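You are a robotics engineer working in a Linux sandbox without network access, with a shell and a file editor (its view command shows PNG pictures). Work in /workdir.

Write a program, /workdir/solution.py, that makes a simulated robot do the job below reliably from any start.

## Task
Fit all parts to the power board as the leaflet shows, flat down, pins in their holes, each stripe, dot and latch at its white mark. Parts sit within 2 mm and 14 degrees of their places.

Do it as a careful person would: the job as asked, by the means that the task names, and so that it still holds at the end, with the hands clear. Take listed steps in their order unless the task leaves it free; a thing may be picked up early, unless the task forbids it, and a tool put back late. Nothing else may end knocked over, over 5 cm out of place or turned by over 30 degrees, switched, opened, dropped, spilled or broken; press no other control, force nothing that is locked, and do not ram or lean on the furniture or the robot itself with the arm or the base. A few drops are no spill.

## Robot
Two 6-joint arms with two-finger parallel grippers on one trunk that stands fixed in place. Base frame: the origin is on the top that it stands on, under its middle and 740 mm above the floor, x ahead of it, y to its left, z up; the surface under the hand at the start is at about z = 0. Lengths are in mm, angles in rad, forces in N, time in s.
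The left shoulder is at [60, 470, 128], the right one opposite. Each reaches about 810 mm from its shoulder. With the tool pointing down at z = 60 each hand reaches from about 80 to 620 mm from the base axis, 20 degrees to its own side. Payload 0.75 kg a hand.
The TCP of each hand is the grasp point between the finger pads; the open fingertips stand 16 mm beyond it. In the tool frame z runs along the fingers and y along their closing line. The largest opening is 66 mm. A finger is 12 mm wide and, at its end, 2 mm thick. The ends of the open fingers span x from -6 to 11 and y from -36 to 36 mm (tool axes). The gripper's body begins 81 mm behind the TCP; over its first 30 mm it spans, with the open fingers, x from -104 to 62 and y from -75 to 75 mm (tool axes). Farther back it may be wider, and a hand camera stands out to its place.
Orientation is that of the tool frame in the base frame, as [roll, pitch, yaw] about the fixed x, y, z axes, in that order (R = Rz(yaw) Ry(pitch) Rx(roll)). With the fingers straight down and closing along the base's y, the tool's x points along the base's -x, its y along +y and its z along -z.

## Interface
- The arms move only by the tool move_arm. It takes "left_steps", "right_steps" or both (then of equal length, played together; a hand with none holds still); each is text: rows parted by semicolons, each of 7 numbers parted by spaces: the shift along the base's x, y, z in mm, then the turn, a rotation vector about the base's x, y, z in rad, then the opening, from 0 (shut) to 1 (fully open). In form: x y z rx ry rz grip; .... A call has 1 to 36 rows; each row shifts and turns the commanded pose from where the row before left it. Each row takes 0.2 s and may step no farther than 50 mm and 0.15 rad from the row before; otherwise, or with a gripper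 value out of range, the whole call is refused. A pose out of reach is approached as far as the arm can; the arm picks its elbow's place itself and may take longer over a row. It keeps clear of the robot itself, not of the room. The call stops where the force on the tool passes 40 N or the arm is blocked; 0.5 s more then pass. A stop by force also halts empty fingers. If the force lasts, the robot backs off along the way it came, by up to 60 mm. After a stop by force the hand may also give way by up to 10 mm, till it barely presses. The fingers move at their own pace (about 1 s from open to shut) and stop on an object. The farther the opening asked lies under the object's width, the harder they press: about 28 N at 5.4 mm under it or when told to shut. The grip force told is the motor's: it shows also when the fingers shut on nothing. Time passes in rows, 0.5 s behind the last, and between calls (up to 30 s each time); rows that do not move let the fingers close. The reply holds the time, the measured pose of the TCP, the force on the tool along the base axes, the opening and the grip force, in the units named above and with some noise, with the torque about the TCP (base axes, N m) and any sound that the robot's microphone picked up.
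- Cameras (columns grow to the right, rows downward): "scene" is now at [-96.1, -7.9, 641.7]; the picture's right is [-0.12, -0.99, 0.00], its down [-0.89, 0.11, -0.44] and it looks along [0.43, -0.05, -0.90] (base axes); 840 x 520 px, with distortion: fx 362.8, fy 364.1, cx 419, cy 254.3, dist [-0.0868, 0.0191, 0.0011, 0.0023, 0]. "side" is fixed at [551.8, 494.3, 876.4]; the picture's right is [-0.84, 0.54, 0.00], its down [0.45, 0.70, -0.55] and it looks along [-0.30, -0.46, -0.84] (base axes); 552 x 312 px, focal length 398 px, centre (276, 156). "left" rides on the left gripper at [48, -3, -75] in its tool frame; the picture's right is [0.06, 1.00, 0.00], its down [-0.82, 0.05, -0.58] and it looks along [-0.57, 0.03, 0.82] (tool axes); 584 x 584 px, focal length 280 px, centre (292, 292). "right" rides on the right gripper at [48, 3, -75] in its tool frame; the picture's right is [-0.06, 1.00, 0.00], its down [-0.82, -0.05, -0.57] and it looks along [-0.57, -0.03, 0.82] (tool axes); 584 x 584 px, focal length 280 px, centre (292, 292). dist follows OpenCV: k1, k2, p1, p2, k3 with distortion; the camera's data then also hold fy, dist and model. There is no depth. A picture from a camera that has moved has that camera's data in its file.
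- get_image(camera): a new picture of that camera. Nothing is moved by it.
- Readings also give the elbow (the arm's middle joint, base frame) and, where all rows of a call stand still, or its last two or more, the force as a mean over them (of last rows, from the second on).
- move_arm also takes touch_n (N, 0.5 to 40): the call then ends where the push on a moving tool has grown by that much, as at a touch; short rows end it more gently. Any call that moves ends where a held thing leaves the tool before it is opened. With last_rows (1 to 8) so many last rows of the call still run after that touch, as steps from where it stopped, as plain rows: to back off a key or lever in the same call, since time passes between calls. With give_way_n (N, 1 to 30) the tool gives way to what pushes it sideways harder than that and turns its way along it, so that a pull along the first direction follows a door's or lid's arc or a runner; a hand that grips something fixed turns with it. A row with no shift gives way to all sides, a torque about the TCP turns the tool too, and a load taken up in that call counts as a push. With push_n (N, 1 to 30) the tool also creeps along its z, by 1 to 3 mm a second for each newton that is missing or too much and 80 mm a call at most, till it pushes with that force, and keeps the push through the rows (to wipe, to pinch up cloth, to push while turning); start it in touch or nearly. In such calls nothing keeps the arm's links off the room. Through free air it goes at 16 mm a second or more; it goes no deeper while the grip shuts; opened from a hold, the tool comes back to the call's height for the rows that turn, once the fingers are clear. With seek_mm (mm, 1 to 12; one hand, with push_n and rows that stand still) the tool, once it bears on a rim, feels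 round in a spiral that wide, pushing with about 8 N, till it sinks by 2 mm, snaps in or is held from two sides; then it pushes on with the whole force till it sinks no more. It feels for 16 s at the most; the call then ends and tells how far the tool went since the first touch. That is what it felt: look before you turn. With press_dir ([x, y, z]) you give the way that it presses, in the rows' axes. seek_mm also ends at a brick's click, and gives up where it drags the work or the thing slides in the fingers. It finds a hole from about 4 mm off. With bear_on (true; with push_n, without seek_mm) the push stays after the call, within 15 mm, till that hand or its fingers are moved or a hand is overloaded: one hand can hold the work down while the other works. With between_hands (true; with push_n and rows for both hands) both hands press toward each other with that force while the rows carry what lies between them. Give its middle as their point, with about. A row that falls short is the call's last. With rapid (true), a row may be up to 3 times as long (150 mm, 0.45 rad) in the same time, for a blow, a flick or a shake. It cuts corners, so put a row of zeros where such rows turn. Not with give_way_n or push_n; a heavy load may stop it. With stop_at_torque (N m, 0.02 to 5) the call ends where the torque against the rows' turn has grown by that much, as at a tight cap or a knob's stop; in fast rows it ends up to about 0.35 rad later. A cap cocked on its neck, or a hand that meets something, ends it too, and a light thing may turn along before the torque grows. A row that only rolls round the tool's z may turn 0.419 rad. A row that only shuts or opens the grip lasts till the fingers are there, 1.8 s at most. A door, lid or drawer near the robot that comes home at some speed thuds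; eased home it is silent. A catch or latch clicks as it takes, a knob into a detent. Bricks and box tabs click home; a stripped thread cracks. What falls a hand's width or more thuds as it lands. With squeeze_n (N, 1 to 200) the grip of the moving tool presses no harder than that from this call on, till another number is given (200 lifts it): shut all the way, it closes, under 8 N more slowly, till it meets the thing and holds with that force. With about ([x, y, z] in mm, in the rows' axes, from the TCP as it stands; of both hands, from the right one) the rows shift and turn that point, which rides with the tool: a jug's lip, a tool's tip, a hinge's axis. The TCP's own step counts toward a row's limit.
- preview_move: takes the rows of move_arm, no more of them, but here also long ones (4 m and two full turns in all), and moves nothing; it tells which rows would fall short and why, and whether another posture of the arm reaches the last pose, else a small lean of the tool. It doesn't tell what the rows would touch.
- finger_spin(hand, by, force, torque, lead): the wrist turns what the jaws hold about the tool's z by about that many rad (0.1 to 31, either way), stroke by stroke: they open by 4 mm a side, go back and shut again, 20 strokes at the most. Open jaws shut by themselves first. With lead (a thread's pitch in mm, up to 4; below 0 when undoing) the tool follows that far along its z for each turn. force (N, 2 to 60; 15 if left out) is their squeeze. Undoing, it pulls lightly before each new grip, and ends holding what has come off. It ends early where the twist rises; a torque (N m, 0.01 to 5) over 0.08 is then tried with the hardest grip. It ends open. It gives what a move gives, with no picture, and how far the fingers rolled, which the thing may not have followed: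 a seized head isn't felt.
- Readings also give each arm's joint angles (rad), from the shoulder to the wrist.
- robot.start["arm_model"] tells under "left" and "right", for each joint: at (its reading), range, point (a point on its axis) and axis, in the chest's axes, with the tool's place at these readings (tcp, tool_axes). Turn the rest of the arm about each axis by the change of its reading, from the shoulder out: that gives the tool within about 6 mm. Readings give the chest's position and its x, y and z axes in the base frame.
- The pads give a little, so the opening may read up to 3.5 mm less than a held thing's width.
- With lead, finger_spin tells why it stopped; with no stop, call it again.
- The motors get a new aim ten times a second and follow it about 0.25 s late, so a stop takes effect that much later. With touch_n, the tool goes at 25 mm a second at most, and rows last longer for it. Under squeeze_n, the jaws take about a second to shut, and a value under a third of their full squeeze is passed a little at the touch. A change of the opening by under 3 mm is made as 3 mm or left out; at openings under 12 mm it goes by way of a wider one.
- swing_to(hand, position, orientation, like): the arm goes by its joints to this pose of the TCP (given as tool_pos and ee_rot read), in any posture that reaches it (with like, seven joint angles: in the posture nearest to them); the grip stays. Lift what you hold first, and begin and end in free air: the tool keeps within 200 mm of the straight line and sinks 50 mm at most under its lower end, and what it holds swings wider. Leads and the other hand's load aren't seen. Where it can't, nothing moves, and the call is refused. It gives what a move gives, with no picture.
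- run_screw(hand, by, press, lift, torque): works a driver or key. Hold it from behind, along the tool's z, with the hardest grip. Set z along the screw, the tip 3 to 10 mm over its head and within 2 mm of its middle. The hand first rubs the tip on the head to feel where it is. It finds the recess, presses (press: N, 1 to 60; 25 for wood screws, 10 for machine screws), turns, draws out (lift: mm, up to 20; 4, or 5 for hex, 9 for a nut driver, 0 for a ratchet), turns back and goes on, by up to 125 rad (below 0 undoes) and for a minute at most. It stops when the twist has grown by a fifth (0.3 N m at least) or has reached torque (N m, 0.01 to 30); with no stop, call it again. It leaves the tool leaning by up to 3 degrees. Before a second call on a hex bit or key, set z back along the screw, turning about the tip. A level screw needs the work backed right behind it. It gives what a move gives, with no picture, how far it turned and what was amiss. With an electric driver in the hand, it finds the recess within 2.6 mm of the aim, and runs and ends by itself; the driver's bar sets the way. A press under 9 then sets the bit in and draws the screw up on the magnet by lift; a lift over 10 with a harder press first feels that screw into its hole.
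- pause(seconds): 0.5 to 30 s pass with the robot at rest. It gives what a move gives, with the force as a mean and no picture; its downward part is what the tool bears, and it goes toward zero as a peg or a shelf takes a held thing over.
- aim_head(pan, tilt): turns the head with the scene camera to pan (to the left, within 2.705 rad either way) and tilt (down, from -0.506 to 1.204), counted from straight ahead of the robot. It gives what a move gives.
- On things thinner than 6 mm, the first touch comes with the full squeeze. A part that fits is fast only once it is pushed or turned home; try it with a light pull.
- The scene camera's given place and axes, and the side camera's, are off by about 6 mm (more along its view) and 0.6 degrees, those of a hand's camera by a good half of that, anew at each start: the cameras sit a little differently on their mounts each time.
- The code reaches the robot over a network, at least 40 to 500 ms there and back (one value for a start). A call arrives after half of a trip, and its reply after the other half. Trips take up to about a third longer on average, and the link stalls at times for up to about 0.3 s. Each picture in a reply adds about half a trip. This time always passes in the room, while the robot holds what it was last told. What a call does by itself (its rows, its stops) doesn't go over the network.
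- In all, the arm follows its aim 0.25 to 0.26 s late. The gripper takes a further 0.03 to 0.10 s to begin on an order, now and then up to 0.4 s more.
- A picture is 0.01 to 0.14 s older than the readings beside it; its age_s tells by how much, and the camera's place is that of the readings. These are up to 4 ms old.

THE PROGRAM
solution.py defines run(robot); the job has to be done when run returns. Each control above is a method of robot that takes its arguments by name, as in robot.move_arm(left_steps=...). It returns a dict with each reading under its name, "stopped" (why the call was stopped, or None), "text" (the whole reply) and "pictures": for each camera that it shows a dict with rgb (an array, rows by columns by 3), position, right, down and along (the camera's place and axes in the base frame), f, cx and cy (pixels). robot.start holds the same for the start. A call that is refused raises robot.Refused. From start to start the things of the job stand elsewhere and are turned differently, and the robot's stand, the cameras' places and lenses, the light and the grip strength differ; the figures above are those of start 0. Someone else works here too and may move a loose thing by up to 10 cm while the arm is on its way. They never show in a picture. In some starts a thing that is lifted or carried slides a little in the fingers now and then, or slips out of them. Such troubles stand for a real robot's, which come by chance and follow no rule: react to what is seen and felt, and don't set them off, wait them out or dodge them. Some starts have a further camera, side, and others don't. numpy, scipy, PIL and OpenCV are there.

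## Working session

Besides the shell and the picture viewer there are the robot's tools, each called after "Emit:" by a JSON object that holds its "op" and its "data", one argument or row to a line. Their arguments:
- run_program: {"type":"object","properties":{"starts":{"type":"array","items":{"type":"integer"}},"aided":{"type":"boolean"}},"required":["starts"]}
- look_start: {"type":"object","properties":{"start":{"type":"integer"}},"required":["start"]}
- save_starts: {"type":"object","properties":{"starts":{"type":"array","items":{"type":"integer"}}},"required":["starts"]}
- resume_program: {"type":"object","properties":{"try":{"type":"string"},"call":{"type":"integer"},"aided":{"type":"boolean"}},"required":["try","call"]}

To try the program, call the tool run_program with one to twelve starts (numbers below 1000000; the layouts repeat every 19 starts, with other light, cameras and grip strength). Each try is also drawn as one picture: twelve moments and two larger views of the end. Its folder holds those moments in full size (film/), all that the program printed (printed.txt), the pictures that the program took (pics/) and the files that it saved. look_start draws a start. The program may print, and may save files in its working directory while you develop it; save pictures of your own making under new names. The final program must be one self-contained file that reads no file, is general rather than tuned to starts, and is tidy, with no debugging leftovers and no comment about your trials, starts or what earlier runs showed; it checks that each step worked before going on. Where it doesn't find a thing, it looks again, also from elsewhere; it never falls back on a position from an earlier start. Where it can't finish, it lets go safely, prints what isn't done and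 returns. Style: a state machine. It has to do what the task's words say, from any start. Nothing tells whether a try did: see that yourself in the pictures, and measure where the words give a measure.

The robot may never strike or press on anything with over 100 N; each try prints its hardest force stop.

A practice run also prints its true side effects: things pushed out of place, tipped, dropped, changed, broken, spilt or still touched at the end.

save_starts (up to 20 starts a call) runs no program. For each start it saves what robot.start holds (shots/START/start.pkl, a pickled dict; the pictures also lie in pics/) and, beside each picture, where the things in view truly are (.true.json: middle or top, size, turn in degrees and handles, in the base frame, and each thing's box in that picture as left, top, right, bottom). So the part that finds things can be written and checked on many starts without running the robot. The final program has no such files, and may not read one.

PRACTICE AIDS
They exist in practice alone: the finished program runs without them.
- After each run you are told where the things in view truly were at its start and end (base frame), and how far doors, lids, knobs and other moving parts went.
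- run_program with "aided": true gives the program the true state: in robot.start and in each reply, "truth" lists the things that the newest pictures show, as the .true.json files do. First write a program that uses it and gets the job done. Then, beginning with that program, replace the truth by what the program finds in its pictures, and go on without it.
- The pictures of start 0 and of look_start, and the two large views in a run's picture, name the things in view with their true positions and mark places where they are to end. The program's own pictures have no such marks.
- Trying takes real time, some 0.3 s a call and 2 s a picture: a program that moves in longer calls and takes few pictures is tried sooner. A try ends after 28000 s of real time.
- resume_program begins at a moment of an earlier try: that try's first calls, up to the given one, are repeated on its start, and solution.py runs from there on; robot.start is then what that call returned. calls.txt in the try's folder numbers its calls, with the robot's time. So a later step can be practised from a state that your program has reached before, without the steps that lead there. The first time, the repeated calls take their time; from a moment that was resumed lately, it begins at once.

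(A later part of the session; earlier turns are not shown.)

```bash
cd /workdir/src; cat 40_vision.py 45_room.py
```

```text
# ---------------------------------------------------------------- finding a part's pose

FINGER_X, FINGER_TIP = 2.5, 16.0
EDGE_WORTH = 5.0  # of a millimetre of edge, against a square millimetre of colour


def finger(sign, opening, length=72.0):
    """The wedge of a finger in the tool frame."""
    rings = []
    for back in (0.0, length):
        half, inner, outer = 5.5 + 0.33 * back, opening / 2 + 0.07 * back, opening / 2 + 2 + 0.28 * back
        rings.append(np.array([(x, sign * y, FINGER_TIP - back) for x, y in
                               corners_of(FINGER_X - half, inner, FINGER_X + half, outer)]))
    return Solid(*rings, ['black'] * 4, ('black', 'black'))


def finger_mask(view, margin):
    """The pixels that the view's own hand may cover."""
    mask = np.zeros(view.rgb.shape[:2], np.uint8)
    if view.tool is not None:
        for sign in (-1, 1):
            wedge = finger(sign, view.opening)
            root = wedge.high * [0.9, 1, 1] + [0, 0, -10]
            for corners in ((wedge.low, wedge.high), (wedge.high, root)):
                pixels = view.project(carry(view.tool, np.vstack(corners))).clip(-3000, 3000)
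                cv2.fillConvexPoly(mask, cv2.convexHull(pixels.round().astype(np.int32)), 1)
        mask[int(0.93 * len(mask)):] = 1
    return cv2.dilate(mask, np.ones((2 * margin + 1,) * 2, np.uint8)) > 0


def head_on(facing):
    """A face's weight; at a flat angle it mirrors its surroundings and tells little."""
    return facing * (2 * facing).clip(0, 1)


class Patch:
    """The piece of a view round a part, and the odds of each of the part's colours in it."""

    def __init__(self, view, shape, centre, slack, floor=-10.0, held=False):
        self.view, self.shape, self.eye, self.floor = view, shape, view.pose[:3, 3], floor
        self.scale = view.f / ((centre - self.eye) @ view.pose[:3, 2])
        middle, inner = view.project(centre), (shape.radius + slack) * self.scale
        half = int(inner + 12 * self.scale)
        self.corner = np.round(middle).astype(int) - half
        pixels = (self.corner + np.mgrid[:2 * half + 1, :2 * half + 1][::-1].transpose(1, 2, 0)).astype(np.float32)
        rgb = cv2.remap(view.rgb, pixels, None, cv2.INTER_NEAREST, borderMode=cv2.BORDER_REPLICATE) * view.gain
        covered = cv2.remap(finger_mask(view, 3).astype(np.uint8), pixels, None, cv2.INTER_NEAREST) > 0
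        self.valid = (view.holds(pixels) & (~covered | held)).astype(np.float32)
        self.fingers = Blocker([finger(s, view.opening + 0.5) for s in (-1, 1)]) if held else None
        self.image = cv2.GaussianBlur(np.sqrt(rgb + 10).astype(np.float32), (0, 0), 0.6)
        rgb = cv2.GaussianBlur(rgb.astype(np.float32), (0, 0), 0.5)
        around = rgb[(np.linalg.norm(pixels - middle, axis=2) > inner) & (self.valid > 0)]
        other = (0.5 * tone_shares(around) + 0.3 * tone_shares(around[:, None] * [[0.8], [0.62], [0.45]])
                 + 0.2 * backdrop() + 4e-6)
        bins = tone_bins(rgb)
        self.odds = np.array([np.log((likelihood(colour)[bins] + 2e-6) / other[bins]).clip(-3, 3)
                              for colour in shape.colours], np.float32)
        self.any = self.odds.max(0) * self.valid
        self.odds = (0.7 * self.odds + 0.3 * self.any) * self.valid

    def pixels(self, points):
        return self.view.project(points) - self.corner

    def read(self, image, pixels):
        return cv2.remap(image, np.atleast_3d(pixels).astype(np.float32), None, cv2.INTER_LINEAR)

    def clear(self, points):
        """Which points are in the picture and not behind the fingers that hold the part."""
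        clear = self.read(self.valid, self.pixels(points)[None])[0] > 0.99
        if self.fingers:
            local, eye = carry(inv(self.view.tool), points), carry(inv(self.view.tool), self.eye)
            clear &= np.isinf(self.fingers.entries(local + 0.01 * (eye - local), eye - local))
        return clear

    def strokes(self):
        """How near each pixel is to an edge, for eight directions of the edge."""
        dx, dy = (cv2.Sobel(self.image, -1, k, 1 - k, ksize=1) for k in (1, 0))
        angles = np.arange(8) * np.pi / 8
        maps = np.array([np.linalg.norm(math.cos(a) * dy - math.sin(a) * dx, axis=2) for a in angles])
        maps = (maps - 0.7 * np.roll(maps, 4, 0)).clip(0, 1)
        kernel = np.ones((3, 3), np.uint8)
        return np.array([cv2.GaussianBlur(cv2.dilate(m, kernel), (0, 0), 0.5 * self.scale) - 0.3
                         for m in maps]) * self.valid

    def rough_scores(self, turns, middles):
        """How well the part's colours and edges fit, for many poses at once."""
        shape, camera = self.shape, self.view.pose
        toward = np.einsum('nji,nj->ni', turns, self.eye - middles)
        toward /= np.linalg.norm(toward, axis=1, keepdims=True)
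        free, edges, along, share = (s[np.argmax(toward @ shape.DIRECTIONS.T, axis=1)] for s in shape.sketches)
        R = (camera[:3, :3].T @ turns).astype(np.float32)
        origin = ((middles - turns @ shape.middle - self.eye) @ camera[:3, :3])[:, :, None].astype(np.float32)

        def cells(local):
            return (np.clip(local[:, k] / local[:, 2] * self.view.f + float(self.view.centre[k] - self.corner[k] + 0.5),
                            0, len(self.valid) - 1).astype(np.int32) for k in (0, 1))

        x, y = cells(R @ shape.dots[shape.few].T.astype(np.float32) + origin)
        shown = free * head_on(toward @ shape.normals[shape.few].T) * (shape.areas.sum() / len(shape.few))
        colours = (self.odds[shape.paint[shape.few], y, x] * shown).sum(1)
        local, along = R @ edges + origin, R @ along
        x, y = cells(local)
        along = along[:, :2] * local[:, 2:] - local[:, :2] * along[:, 2:]
        way = (np.arctan2(along[:, 1], along[:, 0]) * (8 / np.pi) + 16.5).astype(np.int32) % 8
        return colours + EDGE_WORTH * share * self.strokes[way, y, x].sum(1)

    def features(self, T, reach):
        """The edges and pins that show at the pose T, and how strong such a line is across each."""
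        points, along, weight, is_pin = self.shape.lines(carry(inv(T), self.eye))
        points = carry(T, points)
        pixels = self.pixels(points)
        along = self.pixels(points + along @ T[:3, :3].T) - pixels
        length = np.linalg.norm(along, axis=1) + 1e-6
        across = along[:, ::-1] * [1, -1] / length[:, None]
        weight = weight * np.maximum(length / self.scale, 0.5 * is_pin) * self.clear(points)
        weight[is_pin & (points[:, 2] < self.floor + 0.5)] = 0
        beside = max(2, round(2.4 * self.scale))
        steps = 0.5 * np.arange(-reach - beside, reach + beside + 1)
        profile = self.read(self.image, pixels[:, None] + steps[:, None] * across[:, None])
        count = 2 * reach + 1

        def shifted(by):
            return profile[:, beside + by:beside + by + count]

        edge = np.linalg.norm(shifted(2) - shifted(-2), axis=2)
        ridge = np.sqrt(((shifted(0) - shifted(beside)) * (shifted(0) - shifted(-beside))).sum(2).clip(0))
        return points, across, weight, is_pin, np.where(is_pin[:, None], ridge, edge)

    def score(self, T):
        """How well colours, edges and pins fit at the pose T, and the area (mm2) that shows."""
        shape = self.shape
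        dots = carry(T, shape.dots)
        shown = head_on(shape.seen(shape.dots, shape.normals, carry(inv(T), self.eye)))
        shown *= shape.areas * self.clear(dots)
        pixels = self.pixels(dots)[None]
        odds = np.array([self.read(odds, pixels)[0] for odds in self.odds])[shape.paint, np.arange(len(dots))]
        _, _, weight, is_pin, strength = self.features(T, 1)
        lines = np.minimum(strength.max(1) / np.where(is_pin, 1.2, 1.0), 1) - 0.4
        return shown @ odds + EDGE_WORTH * weight @ (lines * np.where(is_pin, 1.5, 1)), shown.sum()


def snap(patches, T, doubt=(5, 5, 5, 0.5, 0.5, 0.5), axes=np.eye(3), reaches=(2.0, 1.2, 0.8, 0.6)):
    """Pulls the pose T onto the edges and pins in the patches; the doubt is along and about these axes."""
    shape, x = patches[0].shape, np.zeros(6)
    start, back = T @ pose(p=shape.middle), pose(p=-shape.middle)
    stiff = np.kron(np.eye(2), T[:3, :3].T @ axes) / doubt
    stiff = stiff @ stiff.T
    for reach in reaches:
        A, b, w = [], [], []
        for patch in patches:
            steps = max(3, round(2 * reach * patch.scale))
            points, across, weight, _, strength = patch.features(T, steps)
            offsets = np.arange(-steps, steps + 1)
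            peaks = (strength[:, 1:-1] >= strength[:, :-2]) & (strength[:, 1:-1] > strength[:, 2:])
            merit = peaks * np.sqrt(strength[:, 1:-1]) * np.exp(-0.7 * (offsets[1:-1] / steps) ** 2)
            best, rows = merit.argmax(1) + 1, np.arange(len(points))
            before, top, after = (strength[rows, best + k] for k in (-1, 0, 1))
            found = offsets[best] + 0.5 * (before - after) / np.minimum(before - 2 * top + after, -1e-6)
            here, pixels = start @ small(x), patch.pixels(points)
            shifts = [np.broadcast_to(axis, points.shape) for axis in here[:3, :3].T]
            shifts += [np.cross(axis, points - here[:3, 3]) for axis in here[:3, :3].T]
            A.append(np.array([((patch.pixels(points + 1e-3 * s) - pixels) * across).sum(1) for s in shifts]).T
                     * 1e3 / patch.scale)
            b.append(0.5 * found.clip(-steps, steps) / patch.scale)
            w.append(weight * peaks.any(1) * np.minimum(top, 1.5) ** 2)
        A, b, w = np.vstack(A), np.concatenate(b), np.concatenate(w)
        step = np.zeros(6)
        for width in (1.0, 0.6, 0.35, 0.25):
            trust = w / (1 + ((A @ step - b) / (width * reach)) ** 2) ** 2
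            step = np.linalg.solve(A.T * trust @ A + stiff, A.T * trust @ b - stiff @ x)
        x += step
        T = start @ small(x) @ back
    return T


@dataclass
class Fit:
    pose: np.ndarray
    score: float
    quality: float  # the score for each mm2 that shows
    lead: float = 0.0  # over the best pose that is turned otherwise


def judge(patches, T):
    score, area = np.sum([patch.score(T) for patch in patches], axis=0)
    return Fit(T, score, score / max(area, 30))


def follow(views, shape, T, doubt, axes=np.eye(3), floor=-10.0, held=False):
    """The fit of a part that is still close to the pose T."""
    patches = [Patch(view, shape, carry(T, shape.middle), 4, floor, held) for view in views]
    return judge(patches, snap(patches, T, doubt, axes))


def climb(patches, turns, middles, rounds, rng, tries=16):
    """Lets each of these poses wander to where the colours fit better."""
    rows = np.arange(len(turns))
    for shift, angle in rounds:
        spins = rng.normal(0, angle, (len(rows), tries, 3))
        shifts = rng.normal(0, shift, (len(rows), tries, 3))
        spins[:, :tries // 4 + 1], shifts[:, -tries // 4:], shifts[:, 0] = 0, 0, 0
        new_turns = Rotation.from_rotvec(spins.reshape(-1, 3)).as_matrix() @ np.repeat(turns, tries, 0)
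        new_middles = (middles[:, None] + shifts).reshape(-1, 3)
        scores = sum(p.rough_scores(new_turns, new_middles) for p in patches)
        best = rows * tries + scores.reshape(-1, tries).argmax(1)
        turns, middles, scores = new_turns[best], new_middles[best], scores[best]
    order = np.argsort(-scores)
    return turns[order], middles[order]


def turned_by(shape, A, B, spin=True):
    """The angle between two poses of a part, leaving out what makes no difference to it."""
    if shape.round and not spin:
        return math.acos(np.clip(A[:3, 2] @ B[:3, 2], -1, 1))
    return min(norm(turn_vector(A[:3, :3].T @ B[:3, :3] @ rz(a))) for a in (0, np.pi)[:1 + shape.two_way])


def middle_in(patches, centre, slack):
    """The point near centre round which the part's colours gather in all patches."""
    steps = np.arange(-slack, slack + 0.1, 1.5)
    points = centre + np.transpose(grid(steps, steps, np.arange(-6, 6.1, 1.5)))
    votes = sum(p.read(cv2.GaussianBlur(p.any.clip(-1), (0, 0), 0.35 * p.shape.radius * p.scale),
                       p.pixels(points).reshape(len(steps), -1, 2)) for p in patches)
    return points[votes.argmax()]


def distinct(shape, turns, middles, keep):
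    """The first of these poses that differ, as many as keep."""
    poses = []
    for R, middle in zip(turns, middles):
        T = pose(R, middle - R @ shape.middle)
        if len(poses) < keep and all(turned_by(shape, T, other) > 0.35 or
                                     norm(middle - carry(other, shape.middle)) > 3.5 for other in poses):
            poses.append(T)
    return np.array(poses)


@functools.cache
def trial_turns(count):
    """Turns at random, and many with a face about level, as things come to rest."""
    rng = np.random.default_rng(0)
    level = Rotation.from_euler('z', rng.uniform(0, 7, (count, 1))) * Rotation.create_group('O')[np.arange(count) % 24]
    return np.r_[level.as_matrix(), Rotation.random(count, rng).as_matrix()]


def locate(views, shape, centre, slack, floor, rng, guesses=(), held=False):
    """The pose of a part that lies within slack of centre, turned in any way."""
    centre = middle_in([Patch(view, shape, centre, slack, held=held) for view in views], centre, slack)
    patches = [Patch(view, shape, centre, 4, floor, held) for view in views]
    size = max(1.0, shape.radius / 15)

    def split(poses):
        return poses[:, :3, :3], poses[:, :3, :3] @ shape.middle + poses[:, :3, 3]

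    turns = trial_turns(int(800 * size ** 3))
    middles = centre + rng.normal(0, 4 * size - 3.3, (len(turns), 3))
    order = np.argsort(-sum(p.rough_scores(turns, middles) for p in patches))[:int(70 * size ** 2)]
    found = climb(patches, turns[order], middles[order], [(1.5 * size, 0.15), (1.5, 0.12), (1, 0.1)], rng)
    starts, fits = distinct(shape, *found, 14), []
    guessed = [judge(patches, snap(patches, T)) for T in guesses]
    for _ in range(4):
        found = climb(patches, *split(starts), [(1.2 * size, 0.12), (size, 0.08), (0.7, 0.06), (0.4, 0.04)], rng)
        news = [judge(patches, snap(patches, T)) for T in distinct(shape, *found, 4)]
        better = not fits or max(fit.score for fit in news) > 1.01 * fits[0].score
        fits, guessed = sorted(fits + news + guessed, key=lambda fit: -fit.score), []
        if not better:
            break
        starts = np.array([fits[0].pose @ alike for alike in shape.look_alikes] * 2)
    fits += [judge(patches, fits[0].pose @ alike) for alike in shape.look_alikes]
    best = judge(patches, snap(patches, max(fits, key=lambda fit: fit.score).pose))
    rivals = [fit.score for fit in fits if turned_by(shape, fit.pose, best.pose, spin=False) > 0.6]
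    best.lead = (best.score - max(rivals, default=0)) / len(views)
    return best


# ---------------------------------------------------------------- what is in the way

MAT_Z, FOAM_Z = 8.0, 14.0
MAT_HALF, FOAM_HALF, FOAM_X, FOAM_Y = (150.0, 320.0), (119.0, 81.0), -5.0, 235.0
LEAFLET = pose(ry(math.radians(30)), (168.5, 0, 0))  # on the station, with its x into the sheet
AMPLE = 15.0  # a clearance that is as good as any


@dataclass
class Block:
    """A box or, if round, a drum about its z axis."""
    pose: np.ndarray
    half: np.ndarray
    round: bool = False

    def __post_init__(self):
        self.half = np.array(self.half, float)
        self.span = abs(self.pose[:3, :3]) @ self.half

    def distance(self, points):
        """How far the points are outside; negative inside."""
        local = abs((points - self.pose[:3, 3]) @ self.pose[:3, :3])
        if self.round:
            local[..., 0], local[..., 1] = np.hypot(local[..., 0], local[..., 1]), 0
        local -= self.half
        return lengths(local.clip(0)) + local.max(-1).clip(None, 0)


def slab(frame, half, top, at=(0, 0), is_round=False):
    """A block that reaches from far under the table up to top."""
    return Block(pose(rz(yaw_of(frame)), (*carry(frame, (*at, 0))[:2], top - 1000)), (*half, 1000), is_round)


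def clearance(blocks, points, radii=0.0):
    """The least gap between the blocks and each set of balls, up to AMPLE."""
    flat = points.reshape(-1, 3)
    radii = np.broadcast_to(radii, points.shape[:-1]).ravel()
    low, high = (np.ascontiguousarray(flat.T + sign * (radii + AMPLE)) for sign in (-1, 1))
    gaps = np.full(len(flat), AMPLE)
    for block in blocks:
        near = np.flatnonzero(low[2] < block.pose[2, 3] + block.span[2])
        for axis in (0, 1):
            middle, span = block.pose[axis, 3], block.span[axis]
            near = near[(low[axis, near] < middle + span) & (high[axis, near] > middle - span)]
        if len(near):
            gaps[near] = np.minimum(gaps[near], block.distance(flat[near]) - radii[near])
    return gaps.reshape(points.shape[:-1]).min(-1)


@functools.cache
def hand_balls():
    """Balls that cover the shut hand and its margin: places, radii and how each moves as it opens."""
    balls = []
    for sign, back in itertools.product((-1, 1), (0, 3, 7, 11, 16, 22, 29, 37, 46, 56, 66, 76, 87)):
        half = min(5.5 + 0.33 * back, 25)
        balls += [(FINGER_X + x, sign * y, FINGER_TIP - back, 0.05 * back, sign / 2)
                  for x in np.linspace(-half, half, 3 if back < 10 else 4) for y in (0.07 * back, 2 + 0.28 * back)]
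    rail = [*zip(*grid((-25, -8, 10, 27), np.linspace(-76, 76, 11), [-71])),
            *zip(*grid((-25, 27), np.linspace(-76, 76, 7), [-105]))]
    camera = zip(*grid((38, 60), (-10, 10), (-70, -95)))
    housing = [(x, y, z) for x, z in ((-45, -100), (-62, -97), (-75, -91), (-87, -86), (-97, -102), (-106, -117),
                                      (-85, -130)) for y in (-23, -8, 8, 23)]
    balls += [(*point, 4, 0) for point in (*rail, *camera, *housing)]
    balls += [(0, 0, z, 42, 0) for z in (-130, -165, -200, -235)]
    balls = np.array(balls, float)
    return balls[:, :3], balls[:, 3], balls[:, 4:] * EY


@dataclass(eq=False)
class Part:
    shape: Shape
    pose: np.ndarray
    quality: float = 0.0  # of the fit that gave its pose
    named: bool = False  # whether a close look has borne out its kind
    read: bool = False  # whether its way round was read from above
    spun: bool = True  # whether its turn about its own axis is known
    place: Place = None  # once it is fitted

    @property
    def middle(self):
        return carry(self.pose, self.shape.middle)

    @property
    def block(self):
        if self.quality < 2 and not self.named:
            return Block(pose(p=self.middle), (self.shape.radius, self.shape.radius, self.shape.radius), True)
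        low, high = self.shape.hull.min(0), self.shape.hull.max(0)
        return Block(self.pose @ pose(p=(low + high) / 2), (high - low) / 2, self.shape.round)


class Room:
    """The work station, the board and the parts, as far as they are known."""

    def __init__(self, station, board):
        self.station, self.board, self.parts = station, board, []

    def shift_board(self, board):
        self.board = board
        for part in self.parts:
            if part.place:
                part.pose = board @ part.place.pose

    def floors(self):
        """The table, the mat, the two foams and the board in its holder."""
        return [slab(pose(), (2000, 2000), 0), slab(self.station, MAT_HALF, MAT_Z),
                *(slab(self.station, FOAM_HALF, FOAM_Z, (FOAM_X, y)) for y in (-FOAM_Y, FOAM_Y)),
                slab(self.board, BOARD_HALF + 14, BOARD_Z)]

    def floor_at(self, points):
        below = np.asarray(points) * [1, 1, 0] - 20 * EZ
        return np.max([(floor.pose[2, 3] + floor.half[2]) * (floor.distance(below) < 0)
                       for floor in self.floors()], axis=0)

    def fixtures(self):
        """The leaflets, the wall, the rag, the board's clamps, the camera's pole and the arms' feet."""
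        return [Block(self.station @ LEAFLET @ pose(p=(200, 0, 0)), (200, 2000, 2000)),
                slab(self.station, (2000, 200), 900, (0, -765)),
                slab(self.station, (150, 120), 45, (0, 510)),
                *(slab(self.board, (7, 7), BOARD_Z + 5, at) for at in corners_of(*-BOARD_HALF, *BOARD_HALF)),
                Block(pose(), (42, 42, 2000), True), slab(pose(), (56, 56), 25, is_round=True),
                *(slab(pose(p=shoulder(side)), (110, 110), 170, is_round=True) for side in SIDES.values())]

    def blocks(self, *without):
        return self.floors() + self.fixtures() + [part.block for part in self.parts if part not in without]
```

```bash
cd /workdir/src; cat 50_arm.py 55_survey.py
```

```text
# ---------------------------------------------------------------- one arm

FULL_OPENING = 66.0


class Setback(Exception):
    """A step did not go as planned."""


def twist_at(point, origin, axes):
    """How a shift along, and a turn about, these axes at origin move a pose at point."""
    J = np.zeros((6, 6))
    J[:3, :3] = J[3:, 3:] = axes
    J[:3, 3:] = np.cross(axes.T, point - origin).T
    return J


def cheapest(costs, penalties, batch=24, limit=np.inf):
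    """The index with the least sum of cost and penalty, and that sum; penalties are dear to work out."""
    order, best = np.argsort(costs), None
    for first in range(0, len(order), batch):
        some = order[first:first + batch]
        some = some[costs[some] < limit]
        if not len(some):
            break
        totals = costs[some] + penalties(some)
        if totals.min() < limit:
            best, limit = some[totals.argmin()], totals.min()
    return best, limit


class Arm:
    """An arm. Its joint angles are as the motors read them; its poses are the true ones, once calibrated."""
    PARK = np.array([0.1, -0.2, 1.55, 0, 1.7, 0])

    def __init__(self, robot, name):
        self.robot, self.name, self.side = robot, name, SIDES[name]
        self.errors = np.zeros(18)  # of its base (6), its joints' zeros (6) and its camera's mount (6)
        self.bias = np.zeros(6)  # of the joints' readings against those that come with a picture
        self.edge = np.zeros(6)  # where each joint's command lies in its play, from -1 to 1
        self.grip, self.gain = FULL_OPENING, np.ones(3)
        self.load = np.zeros((0, 3))  # the corners of what it holds, in the tool frame
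        self.take(robot.start)

    def take(self, reply):
        self.reply, self.opening = reply, reply[self.name + '_opening']
        self.q = np.delete(reply[self.name + '_joint angles'], 2) + self.bias

    def tool_at(self, q):
        return small(self.errors[:6]) @ forward(self.side, q + self.errors[6:12])

    def joints_for(self, T):
        return inverse(self.side, inv(small(self.errors[:6])) @ T) - self.errors[6:12]

    @property
    def mount(self):
        return small(self.errors[12:]) @ camera_mount(self.side)

    @property
    def tool(self):
        return self.tool_at(self.q)

    def look(self):
        view = View(self.robot.get_image(camera=self.name)['pictures'][self.name])
        change = wrap(inverse(self.side, view.told @ inv(camera_mount(self.side))) - self.q)
        if abs(change).max() < 0.1:
            self.bias, self.q = self.bias + 0.3 * change, self.q + change
        view.q, view.tool, view.opening, view.gain = self.q, self.tool, self.opening, self.gain
        view.pose = view.tool @ self.mount
        note(view=view, arm=self.name) #D
        return view

    def jacobian(self, q, point):
        """How each of the errors moves a pose at this point that rides on the hand."""
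        q = q + self.errors[6:12]
        T, elbow, wrist = links(self.side, q)
        s, upper = -self.side, rz(-self.side * q[0])
        fore = upper @ ry(q[1] + q[2])
        axes = np.array([s * EZ, upper[:, 1], upper[:, 1], s * fore[:, 2],
                         (fore @ rz(s * q[3]))[:, 1], s * T[:3, 2]])
        pivots = np.array([shoulder(self.side)] * 2 + [elbow] + [wrist] * 3)
        return np.c_[twist_at(point, np.zeros(3), np.eye(3)), np.r_[np.cross(axes, point - pivots).T, axes.T],
                     twist_at(point, T[:3, 3], T[:3, :3])]

    def strain(self, q):
        """A cost that grows toward the ends of the joints' ranges and the singular postures."""
        room = np.minimum(q - JOINT_MIN, JOINT_MAX - q)
        room[..., 4] = np.minimum(room[..., 4], q[..., 4] + self.errors[10] - JOINT_MIN[4])
        cost = ((1 - room / (0.1, 0.2, 0.3, 0.5, 0.4, 0.3)).clip(0) ** 2).sum(-1) + 0.15 * q[..., 3] ** 2
        return np.where((room > 0).all(-1), cost, np.inf)

    def limb_clearance(self, blocks, q):
        _, elbow, wrist = links(self.side, q + self.errors[6:12])
        crook = elbow - (rz(-self.side * q[..., 0]) @ ry(q[..., 1]))[..., 0] * UPPER_ARM[0]
        limbs = np.stack([crook, elbow, *(wrist + share * (elbow - wrist) for share in (0.15, 0.3, 0.45, 0.6))], -2)
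        return clearance(blocks, carry(small(self.errors[:6]), limbs), np.array([10, 50, 35, 35, 35, 35]))

    def clearance(self, blocks, q):
        """How far the arm and its load keep from the blocks in each of these postures."""
        points, radii, spread = hand_balls()
        points = carry(self.tool_at(q), np.vstack([points + spread * self.grip_width, self.load]))
        return np.minimum(clearance(blocks, points, np.r_[radii, np.zeros(len(self.load))]),
                          self.limb_clearance(blocks, q))

    @property
    def grip_width(self):
        return max(self.grip, self.opening)

    @staticmethod
    def friction(q):
        """How far gravity takes each joint past its command, and half the play about that."""
        reach = ry(q[1])[0] @ UPPER_ARM
        return (np.array([0, 13.8 + 0.055 * reach, 6.5, 0, 0, 0]) / 1000,
                np.array([3, 15.4 + 0.028 * reach, 8.5, 3, 4.5, 4]) / 1000)

    def command_for(self, q, edge):
        sag, play = self.friction(q)
        return q - sag + play * edge

    def rows(self, start, end, stride):
        for count in itertools.count(1):
            poses = forward(self.side, np.linspace(start, end, count + 1))
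            steps = np.c_[np.diff(poses[:, :3, 3], axis=0), turn_vector(poses[1:, :3, :3] @ inv(poses[:-1])[:, :3, :3])]
            if lengths(steps[:, :3]).max() <= stride and lengths(steps[:, 3:]).max() <= 0.14:
                return list(steps)

    def play(self, steps, **options):
        for first in range(0, len(steps), 36):
            text = '; '.join('%.3f %.3f %.3f %.6f %.6f %.6f %.4f' % (*step, self.grip / FULL_OPENING)
                             for step in steps[first:first + 36])
            self.take(self.robot.move_arm(**{self.name + '_steps': text}, **options))
            if self.reply['stopped'] or 'out of reach' in self.reply['text']:
                self.edge = np.zeros(6)
                raise Setback(self.reply['stopped'] or 'the arm fell short')

    def move(self, path, stride=45.0, share=1.0, rest=0):
        """Goes by the joints through these postures, taking up this share of their play as they reverse."""
        q, edge, steps = self.q, self.edge, []
        aim = self.command_for(q, edge)
        for goal in path:
            turned = np.where(abs(goal - q) > 0.0007, np.sign(goal - q), edge)
            slack = share * (turned - edge) * self.friction(q)[1]
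            if abs(slack).max() > 0.01 and abs(goal - q).max() > 0.01:
                steps += self.rows(aim, aim + slack, stride)
                aim, slack = aim + slack, 0
            end = aim + slack + self.command_for(goal, turned) - self.command_for(q, turned)
            steps += self.rows(aim, end, stride)
            far, aim, q, edge = abs(goal - q) > 0.01, end, goal, turned
        self.play(steps + [np.zeros(6)] * rest)
        sag, play = self.friction(self.q)
        self.edge = np.where(far, edge, ((aim - self.q + sag) / play).clip(-1, 1))

    def line(self, goal, stride=12.0, **options):
        """Goes straight to this pose of the tool."""
        way = gap(goal, self.tool)
        shares = np.linspace(0, 1, 2 + int(norm(way[:3]) / 25))[1:]
        path = self.joints_for(np.array([moved(self.tool, share * way[:3], share * way[3:]) for share in shares]))
        if not abs(np.diff([self.q, *path], axis=0)).max() < 0.8:
            raise Setback('no straight way')
        self.move(path, stride, **options)

    def nudge(self, shift, stride=4.0, share=0.8, **options):
        """Makes a short shift without turning, drawn out sideways by what the joints' play will swallow."""
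        sag, play = self.friction(self.q)
        aim, step = self.command_for(self.q, self.edge), np.array(shift, float)
        for _ in range(30):
            change = inverse(self.side, moved(forward(self.side, aim), step)) - aim
            real = change - change.clip(-share * play * (1 + self.edge), share * play * (1 - self.edge))
            step[:2] += 0.8 * (shift - (self.tool_at(self.q + real) - self.tool)[:3, 3])[:2]
        if not norm(step - shift) < 15:
            raise Setback('no straight way')
        count = max(1, math.ceil(norm(step) / stride))
        self.play([np.r_[step / count, 0, 0, 0]] * count, **options)
        self.edge = ((aim + change - self.q + sag) / play).clip(-1, 1)

    def set_grip(self, width):
        self.grip = float(np.clip(width, 0, FULL_OPENING))
        self.play([np.zeros(6)])

    def route(self, blocks, goal):
        """Postures that lead to goal with room to spare, or None."""
        least = self.clearance(blocks, np.array([self.q, goal]))
        ends = self.tool_at(np.array([self.q, goal]))
        inward = -unit((ends[:, :3, 3] - shoulder(self.side)) * [1, 1, 0])
        paths = []
        for height, back in ((0, 0), (70, 0), (110, 0), (110, 50), (170, 70), (240, 120)):
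            rise = (height - ends[:, 2, 3]).clip(0)
            vias = self.joints_for(moved(ends, rise[:, None] * EZ + back * inward))
            paths.append([self.q, *vias[rise + back > 0], goal])
        paths += [[*path[:2], self.PARK, *path[-2:]] for path in paths[3:]]
        for path in paths:
            if np.isnan(path).any():
                continue
            postures = np.vstack([np.linspace(a, b, 2 + int(abs(b - a).max() / 0.03)) for a, b in zip(path, path[1:])])
            tips = self.tool_at(postures)[:, :3, 3]
            needed = np.minimum(least - 0.5 + 0.25 * lengths(tips[:, None] - ends[:, :3, 3]), 12).min(1)
            if (self.clearance(blocks, postures) >= needed).all():
                return path[1:]
        return None

    def travel(self, blocks, goal, then=()):
        path = self.route(blocks, goal)
        if path is None:
            raise Setback('no free way')
        self.move([*path, *then])

    def swing(self, q):
        T = forward(self.side, q)
        self.take(self.robot.swing_to(hand=self.name, position=T[:3, 3].tolist(),
                                      orientation=Rotation.from_matrix(T[:3, :3]).as_euler('xyz').tolist(),
                                      like=np.insert(q, 2, 0).tolist()))

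    def viewpoints(self, target, ranges, rng, count=700):
        """Postures at random whose camera has the target in view, and where the camera then is."""
        outward = math.atan2(*(target - shoulder(self.side))[1::-1])
        R = (rz(outward) @ ry(rng.uniform(-0.9, 0.55, count)) @ rx(rng.normal(0, 0.25, count))
             @ rz(rng.uniform(-np.pi, np.pi, count)) @ DOWN)
        seen = unit(np.c_[rng.uniform(-0.1, 0.1, count), rng.uniform(-0.4, 0, count), np.ones(count)])
        local = carry(self.mount, seen * rng.uniform(*ranges, (count, 1)))
        tools = pose(R, target - np.einsum('nij,nj->ni', R, local))
        return self.joints_for(tools), carry(tools, self.mount[:3, 3])


def calibrate(arms, sightings, board):
    """Fits the arms' errors and the board's pose to the cameras' poses as the board showed them."""
    doubt = np.r_[[3] * 3, [0.006] * 3, [0.008, 0.02, 0.02, 0.06, 0.06, 0.06], [4] * 3, [0.008] * 3]
    weight = 1 / np.r_[np.tile(doubt, len(arms)), 100, 100, 1]
    noise, focus = np.repeat([0.15, 0.0006], 3), pose(p=(0, 0, 110))
    for damping in (100, 30, 10, 3, 2, 2):
        A, b, misses = [np.diag(weight)], [-weight * np.r_[np.ravel([a.errors for a in arms]), 0, 0, 0]], []
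        for arm, q, camera in sightings:
            expected = arm.tool_at(q) @ arm.mount @ focus
            miss = gap(board @ camera @ focus, expected) / noise
            J, first = np.zeros((6, len(weight))), 18 * arms.index(arm)
            J[:, first:first + 18] = arm.jacobian(q, expected[:3, 3])
            J[:, -3:] = -twist_at(expected[:3, 3], board[:3, 3], np.eye(3))[:, [0, 1, 5]]
            misses.append(norm(miss) / 6 ** 0.5)
            trust = 1 / math.hypot(1, misses[-1] / damping)
            A.append(trust * J / noise[:, None])
            b.append(trust * miss)
        x = np.linalg.lstsq(np.vstack(A), np.concatenate(b), rcond=None)[0]
        for k, arm in enumerate(arms):
            arm.errors = arm.errors + x[18 * k:18 * k + 18]
        board = moved(board, (x[-3], x[-2], 0), x[-1] * EZ)
    return board, np.array(misses)


# ---------------------------------------------------------------- finding the station and the parts

def balance(views, board):
    """The gains that give the board its usual brown in one camera's views."""
    points = carry(board, np.transpose(grid(np.arange(-110, 111, 7), np.arange(-65, 66, 7), [0])))
    colours = []
    for view in views:
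        pixels = view.project(points)
        x, y = pixels[view.holds(pixels)].round().astype(int).T
        colours.append(view.rgb[y, x][~finger_mask(view, 3)[y, x]])
    return BOARD_BROWN / np.median(np.vstack(colours), axis=0)


def find_station(views, step, angles):
    """The pose at which the two foams cover most of the pink in the views, and the share that is pink."""
    plane, half, pink = pose(p=(330, 0, FOAM_Z)), np.array([300, 460]), 0.0
    is_pink = likelihood('foam') > sum(likelihood(colour) for colour in ('table', 'mat', 'paper', 'board', 'cloth'))
    for view in views:
        votes = np.where(is_pink[tone_bins(view.rgb * view.gain)], 1, -1) * ~finger_mask(view, 3)
        flat, valid = view.flatten(votes.astype(np.float32), plane, half, step)
        pink = pink + flat * valid
    pink, best = pink.clip(-1, 1), (-np.inf, None)
    middle, size, apart = half / step, 2 * np.round(np.array(FOAM_HALF) / step).astype(int) + 1, round(FOAM_Y / step)
    for angle in angles:
        turned = cv2.warpAffine(pink, cv2.getRotationMatrix2D(middle, math.degrees(angle), 1), pink.shape[::-1])
        cover = cv2.blur(turned, size, borderType=cv2.BORDER_CONSTANT)
        _, score, _, at = cv2.minMaxLoc(cover[2 * apart:] + cover[:-2 * apart])
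        if score > best[0]:
            shift = (np.add(at, (0, apart)) - middle) * step - (FOAM_X, 0)
            best = score, plane @ pose(rz(angle)) @ pose(p=(*shift, -FOAM_Z))
    return best[1], best[0] / 4 + 0.5


@functools.cache
def likelihood_of(shape):
    """How often a kind of part shows each tone."""
    shares = np.bincount(shape.paint, shape.areas) / shape.areas.sum()
    return sum(share * likelihood(colour) for share, colour in zip(shares, shape.colours))


# The kinds in the order in which they are sought, the large and the striking first; the last four look alike.
KINDS = ['large transformer', 'relay', 'backlight connector', 'small transformer', 'bulk capacitor', 'line choke',
         'heat sink', 'film capacitor', 'output connector', 'mains connector', 'drum choke', 'small capacitor']


def identify(views, shape, centre, slack, floor, rng, guesses=(), rivals=True):
    """The part that lies near centre: of this kind, unless one that looks alike fits better."""
    best = locate(views, shape, centre, slack, floor, rng, guesses)
    if rivals and shape.kind in KINDS[-4:] and best.quality > 1:
        for rival in [shapes()[kind] for kind in KINDS[-4:] if kind != shape.kind]:
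            fit = locate(views, rival, carry(best.pose, shape.middle), 3, floor, rng)
            if fit.score > best.score:
                shape, best = rival, fit
    return Part(shape, best.pose, best.quality)


class Chart:
    """The tones that some views show just above the floors of the work area."""
    STEP, HEIGHT = 2.0, 6.0

    def __init__(self, room, views):
        self.views = views
        x, y = np.meshgrid(np.arange(-20, 580, self.STEP), np.arange(-540, 500, self.STEP))
        self.points = np.stack([x, y, 0 * x], -1)
        self.points[..., 2] = room.floor_at(self.points) + self.HEIGHT
        self.free = np.min([block.distance(self.points) for block in room.fixtures()], axis=0) > 1
        self.layers = []
        for view in views:
            pixels = view.project(self.points).astype(np.float32)
            open_ = cv2.remap((~finger_mask(view, 4)).astype(np.uint8), pixels, None, cv2.INTER_NEAREST)
            rays = view.pose[:3, 3] - self.points
            weight = open_ * self.free * ((rays[..., 2] / lengths(rays) - 0.45).clip(0) * 300 / lengths(rays))
            rgb = cv2.remap(cv2.GaussianBlur(view.rgb, (0, 0), 0.6), pixels, None, cv2.INTER_LINEAR) * view.gain
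            seen = rgb[weight > 0]
            other = 0.6 * tone_shares(seen) + 0.2 * tone_shares(seen[::3, None] * [[0.8], [0.62]]) + 0.2 * backdrop()
            self.layers.append((tone_bins(seen), other + 4e-6, weight > 0, weight[weight > 0].astype(np.float32)))

    def spots(self, shape, known):
        """The places outside the known blocks that look most like this kind of part, the best first."""
        votes, weights = np.zeros(self.free.shape, np.float32), np.full(self.free.shape, 0.1, np.float32)
        for bins, other, where, weight in self.layers:
            votes[where] += weight * (np.log((likelihood_of(shape)[bins] + 2e-6) / other[bins]).clip(-2, 4) + 2)
            weights[where] += weight
        votes *= clearance(known, self.points[..., None, :]) > 3
        votes = cv2.GaussianBlur(votes / weights, (0, 0), 0.3 * shape.radius / self.STEP)
        reach = round((shape.radius + 10) / self.STEP)
        ring = cv2.circle(np.zeros((2 * reach + 1,) * 2, np.uint8), (reach, reach), reach, 1)
        votes -= 0.3 * cv2.dilate(votes, ring)
        peaks = (votes == cv2.dilate(votes, np.ones((11, 11), np.uint8))) & (votes > 0.3)
        return self.points[peaks][np.argsort(-votes[peaks])]

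    def find(self, shape, count, known, rng):
        """As many as count parts of this kind outside the known blocks, and others that were met on the way."""
        found = []
        for rank, spot in enumerate(self.spots(shape, known)[:count + 7]):
            views, floor = self.views_of(spot, shape.radius), spot[2] - self.HEIGHT
            least = 3.1 if rank < count + 2 else 2.2
            if views and sum(part.shape is shape and part.quality > least for part in found) < count:
                part = identify(views, shape, np.r_[spot[:2], floor + np.median(shape.size) / 2], 8, floor, rng)
                if (part.quality > (1.1 if part.shape is shape else 2) and part.middle[2] > floor - 8
                        and clearance(known, part.middle[None]) > 2):
                    found.append(part)
        kept = []
        for part in sorted(found, key=lambda part: -part.quality):
            if all(norm(part.middle - other.middle) > shape.radius for other in kept):
                kept.append(part)
        return [part for part in kept if part.shape is shape][:count] + [p for p in kept if p.shape is not shape]

    def views_of(self, point, radius, count=4):
        """The views that show this point best, each from another side."""
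        ranked, rim = [], point + radius * np.r_[np.eye(3), -np.eye(3)]
        for view in self.views:
            pixels, ray = view.project(rim), view.pose[:3, 3] - point
            if view.holds(pixels).all() and ray[2] > 0.45 * norm(ray):
                x, y = pixels.astype(int).T
                if finger_mask(view, 3)[y, x].sum() < 2:
                    ranked.append((norm(ray), view))
        chosen = []
        while ranked and len(chosen) < count:
            sides = np.array([unit(view.pose[:3, 3] - point) for view in chosen] + [-EZ])
            costs = [distance * (1 + (sides @ unit(view.pose[:3, 3] - point)).max().clip(0) ** 8)
                     for distance, view in ranked]
            chosen.append(ranked.pop(int(np.argmin(costs)))[1])
        return chosen
```

```bash
cd /workdir/src; cat 60_plan.py
```

```text
# ---------------------------------------------------------------- planning grips and rests

HOVER = 40.0  # how far from its goal the hand begins to go down
PICK_ROOM, BOARD_ROOM = 11.0, 7.0  # how much wider than a part the fingers open


def shortfall(value, wanted, scale, least):
    """A cost that grows as a value falls under what is wanted, and is endless under the least."""
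    return np.where(value < least, np.inf, ((wanted - value).clip(0) / scale) ** 2)


def crowding(gaps):
    return shortfall(gaps, 4.5, 2.0, 1.2)


def way_out(tools):
    """The steepest direction in which the fingers can leave what lies between them."""
    return unit(EZ - tools[..., 2:3, 1] * tools[..., :3, 1])


def grips_on(shape, frames, leans, asides, depths, slants=np.eye(3)):
    """Poses of the tool in the part's frame, and costs for how little of the part their pads cover.

    The fingers close along the frames' y, lean about it, and end so far beside and beyond the part's middle."""
    leaning, tips = ry(leans) @ DOWN, np.c_[asides, 0 * asides, depths]
    faces = np.sqrt(shape.size ** 2 @ frames ** 2) / 2 - 3
    faces[shape.round & (abs(frames[:, 2, 1]) < 0.5), 0] = 0
    dots = np.transpose(grid((-1, 0, 1), [0], np.linspace(-1, 1, 15))) * faces[:, None] @ leaning - tips[:, None]
    inside, back = 5.5 - abs(dots[..., 0]), -dots[..., 2]
    costs = (shortfall(np.minimum(inside, back).max(1), 3.5, 1.5, 1.5) + shortfall((back * (inside > 0)).max(1), 6, 3, 2)
             + (depths / 10) ** 2 + (asides / 6) ** 2)
    R = frames @ leaning @ slants
    across = R[:, :, 1] @ (shape.hull - shape.middle).T
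    tips += np.outer((across.max(1) + across.min(1)) / 2, EY) - (FINGER_X, 0, FINGER_TIP)
    return pose(R, shape.middle + np.einsum('nij,nj->ni', R, tips)), costs


def square_grips(shape, spin):
    """The grips that take a part squarely by two opposite sides: poses, costs and room."""
    leans = np.radians([10, 20, 30, 38, 44, 50, 60, 75, 90, 105, 120, 130, 136, 142, 150, 165])
    spins, leans, depths = grid(spin + np.arange(0, 6.2, np.pi / (4 if shape.round else 2)),
                                [0, *leans, *-leans, np.pi], (-7, -5, -3, -1.5, 0, 1.5, 3.5))
    grips, costs = grips_on(shape, rz(spins), leans, 0 * depths, depths)
    return grips[costs < np.inf], costs[costs < np.inf], np.full(np.isfinite(costs).sum(), PICK_ROOM)


def makeshift_grips(part, rng, count=30000):
    """Grips at random for a part that lies awkwardly: aslant, off its middle, narrow or by its ends."""
    shape, by_ends = part.shape, rng.random(count) < 0.3
    spins = rng.uniform(0, 2 * np.pi, count) if shape.round else rng.integers(0, 4, count) * np.pi / 2
    frames, leans = rz(spins) @ rx(by_ends * rng.choice([-0.5, 0.5], count) * np.pi), rng.uniform(-np.pi, np.pi, count)
    some = (frames @ ry(leans))[:, :, 2] @ part.pose[2, :3] > 0.55
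    count = some.sum()
    slants = rng.normal(0, 0.2, (count, 3)) * (1, 0, 1) * rng.random((count, 1)) ** 0.5
    asides = rng.normal(0, shape.radius / 6, count)
    grips, costs = grips_on(shape, frames[some], leans[some], asides, rng.uniform(-0.6 * shape.radius, 4, count),
                            Rotation.from_rotvec(slants).as_matrix())
    rooms = rng.uniform(5, PICK_ROOM, count)
    costs += 1 + by_ends[some] + (lengths(slants) / 0.22) ** 2 + ((PICK_ROOM - rooms) / 4) ** 2
    return grips[costs < np.inf], costs[costs < np.inf], rooms[costs < np.inf]


def width_in(shape, grips):
    """The part's width between the fingers."""
    return np.ptp(grips[..., :3, 1] @ shape.hull.T, axis=-1)


@dataclass
class Step:
    """An arm takes the part with this grip and opening, and brings it to the pose end."""
    arm: Arm
    grip: np.ndarray
    opening: float
    end: np.ndarray
    final: bool
    cost: float


class Planner:
    """Finds the cheapest chain of grips and rests that brings a part to its place.

    The stops are poses of the part: where it is, its place, and rests. The cost of having an arm at a stop
    with a grip is guessed at first, and checked against the room once a chain would use it."""
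    REST, UNCHECKED = 3.0, 0.25

    def __init__(self, room, arms, part, place, holder=None, rng=None):
        """With a holder, the part is in that arm's hand; with rng, makeshift grips are tried as well."""
        self.room, self.arms, self.part, self.shape, self.holder = room, arms, part, part.shape, holder
        self.blocks, self.goals = room.blocks(part), range(1, 2 + self.shape.two_way)
        level = holder.tool[:3, :2].T @ part.pose[:3, :3] if holder else [np.cross(EZ, part.pose[2, :3])]
        x, y, _ = min(level, key=lambda axis: abs(axis[2]))
        self.spin = math.atan2(y, x) if self.shape.round else 0.0
        square = square_grips(self.shape, self.spin)
        if holder:
            once = [inv(part.pose) @ holder.tool], [0], [PICK_ROOM]
        else:
            once = self.best_of(*makeshift_grips(part, rng)) if rng else [column[:0] for column in square]
        self.begin(*(np.concatenate(columns) for columns in zip(square, once)))
        self.again = np.r_[square[1], np.full(len(once[1]), np.inf)].astype(np.float32)
        self.add(room.board @ place.pose @ pose(rz((np.array(self.goals) - 1) * np.pi)), BOARD_Z,
                 shortfall(-self.grips[:, 2, 2], 1, 1, 0.84) ** 0.5 * 30)

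    def begin(self, grips, costs, rooms):
        self.grips, self.first, self.rooms, self.widths = grips, costs, rooms, width_in(self.shape, grips)
        self.stops, self.checked = self.part.pose[None], set()
        self.costs = self.guess(self.stops, np.where(rooms + self.widths < FULL_OPENING, 0, np.inf)[None])

    def best_of(self, grips, costs, rooms):
        self.begin(grips, costs, rooms)
        for a in range(len(self.arms)):
            self.check(0, a)
        best = np.unique(np.argsort(self.costs[0] + costs)[:, :60])
        return grips[best], costs[best], rooms[best]

    def hand(self, some, room):
        points, radii, spread = hand_balls()
        return points + spread * (self.widths[some] + room)[:, None, None], radii

    def guess(self, stops, bare):
        """The costs at these stops, given those that don't depend on the arm."""
        bare = bare + shortfall(-stops[:, 2, :3] @ self.grips[:, :3, 2].T, 1, 0.4, 0.55) + self.UNCHECKED
        stop, grip = np.nonzero(bare < np.inf)
        costs = np.full((len(stops), len(self.arms), len(self.grips)), np.inf, np.float32)
        for first in range(0, len(stop), 10000):
            s, g = stop[first:first + 10000], grip[first:first + 10000]
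            for a, arm in enumerate(self.arms):
                costs[s, a, g] = bare[s, g] + arm.strain(arm.joints_for(stops[s] @ self.grips[g]))
        return costs

    def add(self, stops, floors, extra=0.0):
        points, radii = self.hand(slice(None), BOARD_ROOM)
        points = carry(self.grips, points)
        ups, which = np.unique((stops[:, 2] - np.outer(floors, [0, 0, 0, 1])).round(3), axis=0, return_inverse=True)
        bare = np.array([crowding((points @ up[:3] + up[3] - radii).min(1)) for up in ups])[which]
        self.stops, self.costs = np.r_[self.stops, stops], np.r_[self.costs, self.guess(stops, bare + extra)]

    def check(self, stop, a):
        arm, feasible = self.arms[a], np.flatnonzero(self.costs[stop, a] < np.inf)
        floor = self.room.floor_at(carry(self.stops[stop], self.shape.middle)) if stop else -100
        for some in np.split(feasible, range(300, len(feasible), 300)) if len(feasible) else ():
            tools = self.stops[stop] @ self.grips[some]
            points, radii = self.hand(some, BOARD_ROOM if stop in self.goals else self.rooms[some])
            points, out = carry(tools, points), way_out(tools)
            gaps = np.min([clearance(self.blocks, points, radii), arm.limb_clearance(self.blocks, arm.joints_for(tools)),
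                           clearance(self.blocks, points + 15 * out[:, None], radii)], axis=0)
            extra = crowding(gaps) - crowding((points[..., 2] - radii).min(1) - floor).clip(0, 10) - self.UNCHECKED
            self.costs[stop, a, some] += extra + 0.3 * arm.strain(arm.joints_for(moved(tools, HOVER * out)))
        self.checked.add((stop, a))

    def spots(self, xs, ys, count):
        """Places of the station that are level, clear of other things and apart from each other."""
        points = carry(self.room.station, np.transpose(grid(xs, ys, [0])))
        points[:, 2] = self.room.floor_at(points)
        ring = (self.shape.radius + 2) * rz(np.arange(8) * np.pi / 4)[:, :, 0]
        level = (self.room.floor_at(points[:, None] + ring) == points[:, 2:]).all(1) & (points[:, 2] < BOARD_Z)
        things = self.room.fixtures() + [part.block for part in self.room.parts if part is not self.part]
        free = np.min([block.distance(points + 6 * EZ) for block in things], axis=0) - self.shape.radius
        merit = np.where(level & (free > 9), free.clip(0, 45) - 0.15 * lengths(points - self.room.board[:3, 3]), -np.inf)
        chosen = []
        while len(chosen) < count and merit.max() > -np.inf:
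            chosen.append(points[merit.argmax()])
            merit[lengths(points - chosen[-1]) < 45] = -np.inf
        return chosen

    def add_rests(self, spots, downs, extra=0.0):
        """Adds the part's poses at these spots, with each of these directions of its own down."""
        stops, floors, middle = [], [], self.shape.middle
        for spot, down in itertools.product(spots, downs):
            R = rz(np.arange(12) * np.pi / 6) @ turn_onto(down, -EZ)
            height = middle[2] if down[2] < -0.5 else ((self.shape.hull - middle) @ down).max()
            stops += list(pose(R, spot + height * EZ - R @ middle))
            floors += [spot[2]] * len(R)
        if stops:
            self.add(np.array(stops), floors, extra)

    def chain(self):
        """The cost of the cheapest chain by what is known, and its stops, arms and grips."""
        rests, upright = self.costs[self.goals.stop:], self.stops[self.goals.stop:, 2, 2] > 0.9
        onward, from_rests = [self.costs[self.goals].min(0)], []
        for count in range(4 if len(rests) else 0):
            from_rests.append((rests + (onward[-1] + self.again)).min((1, 2)) + self.REST)
            from_rests[-1][upright & (not self.part.spun) if count else ~upright] = np.inf
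            onward.append((rests + from_rests[-1][:, None, None]).min(0))
        taking = self.costs[0] + self.first
        if self.holder:
            taking[:] = np.inf
            taking[self.arms.index(self.holder), -1] = 0
        totals = taking + onward
        totals[:2 if not self.part.spun else 0 if self.part.read else 1] = np.inf
        count, a, g = np.unravel_index(totals.argmin(), totals.shape)
        links = [(0, a, g)]
        for left in reversed(range(count)):
            stop = self.goals.stop + (rests[:, a, g] + from_rests[left]).argmin()
            links.append((stop, a, g))
            a, g = np.unravel_index((self.costs[stop] + onward[left] + self.again).argmin(), taking.shape)
            links.append((stop, a, g))
        return totals.min(), links + [(1 + self.costs[self.goals, a, g].argmin(), a, g)]

    def solve(self):
        while True:
            cost, links = self.chain()
            unchecked = {link[:2] for link in links[bool(self.holder):]} - self.checked
            if cost == np.inf or not unchecked:
                return cost, links
            for stop, a in unchecked:
                self.check(stop, a)

    def first_step(self):
        """The first step of the cheapest chain; its cost is endless if there is none."""
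        cost, links = self.solve()
        foam = [spot for side in (-1, 1) for spot in
                self.spots(FOAM_X + np.arange(-100, 101, 10), side * FOAM_Y + np.arange(-60, 61, 10), 6)]
        if cost > self.REST + 0.5:
            self.add_rests(foam, [-EZ])
            cost, links = self.solve()
        if cost > 2 * self.REST + 3:
            spots = self.spots(np.arange(-200, -90, 10), np.arange(-150, 151, 10), 4) + foam[::3]
            for down in (EX, -EX, EY, -EY, EZ):
                steady = any(down @ side > 0.5 for side in self.shape.sides)
                self.add_rests(spots, [rz(self.spin) @ down], 0 if steady else 0.7)
            cost, links = self.solve()
        self.links = links #D
        stop, a, g = links[1]
        return Step(self.arms[a], self.grips[g], self.widths[g] + self.rooms[g], self.stops[stop], stop in self.goals, cost)


def plan(room, arms, part, place, rng):
    """The first step for a part that lies loose."""
    step = Planner(room, arms, part, place).first_step()
    if step.cost > 11:
        step = min(step, Planner(room, arms, part, place, rng=rng).first_step(), key=lambda step: step.cost)
    return step
```

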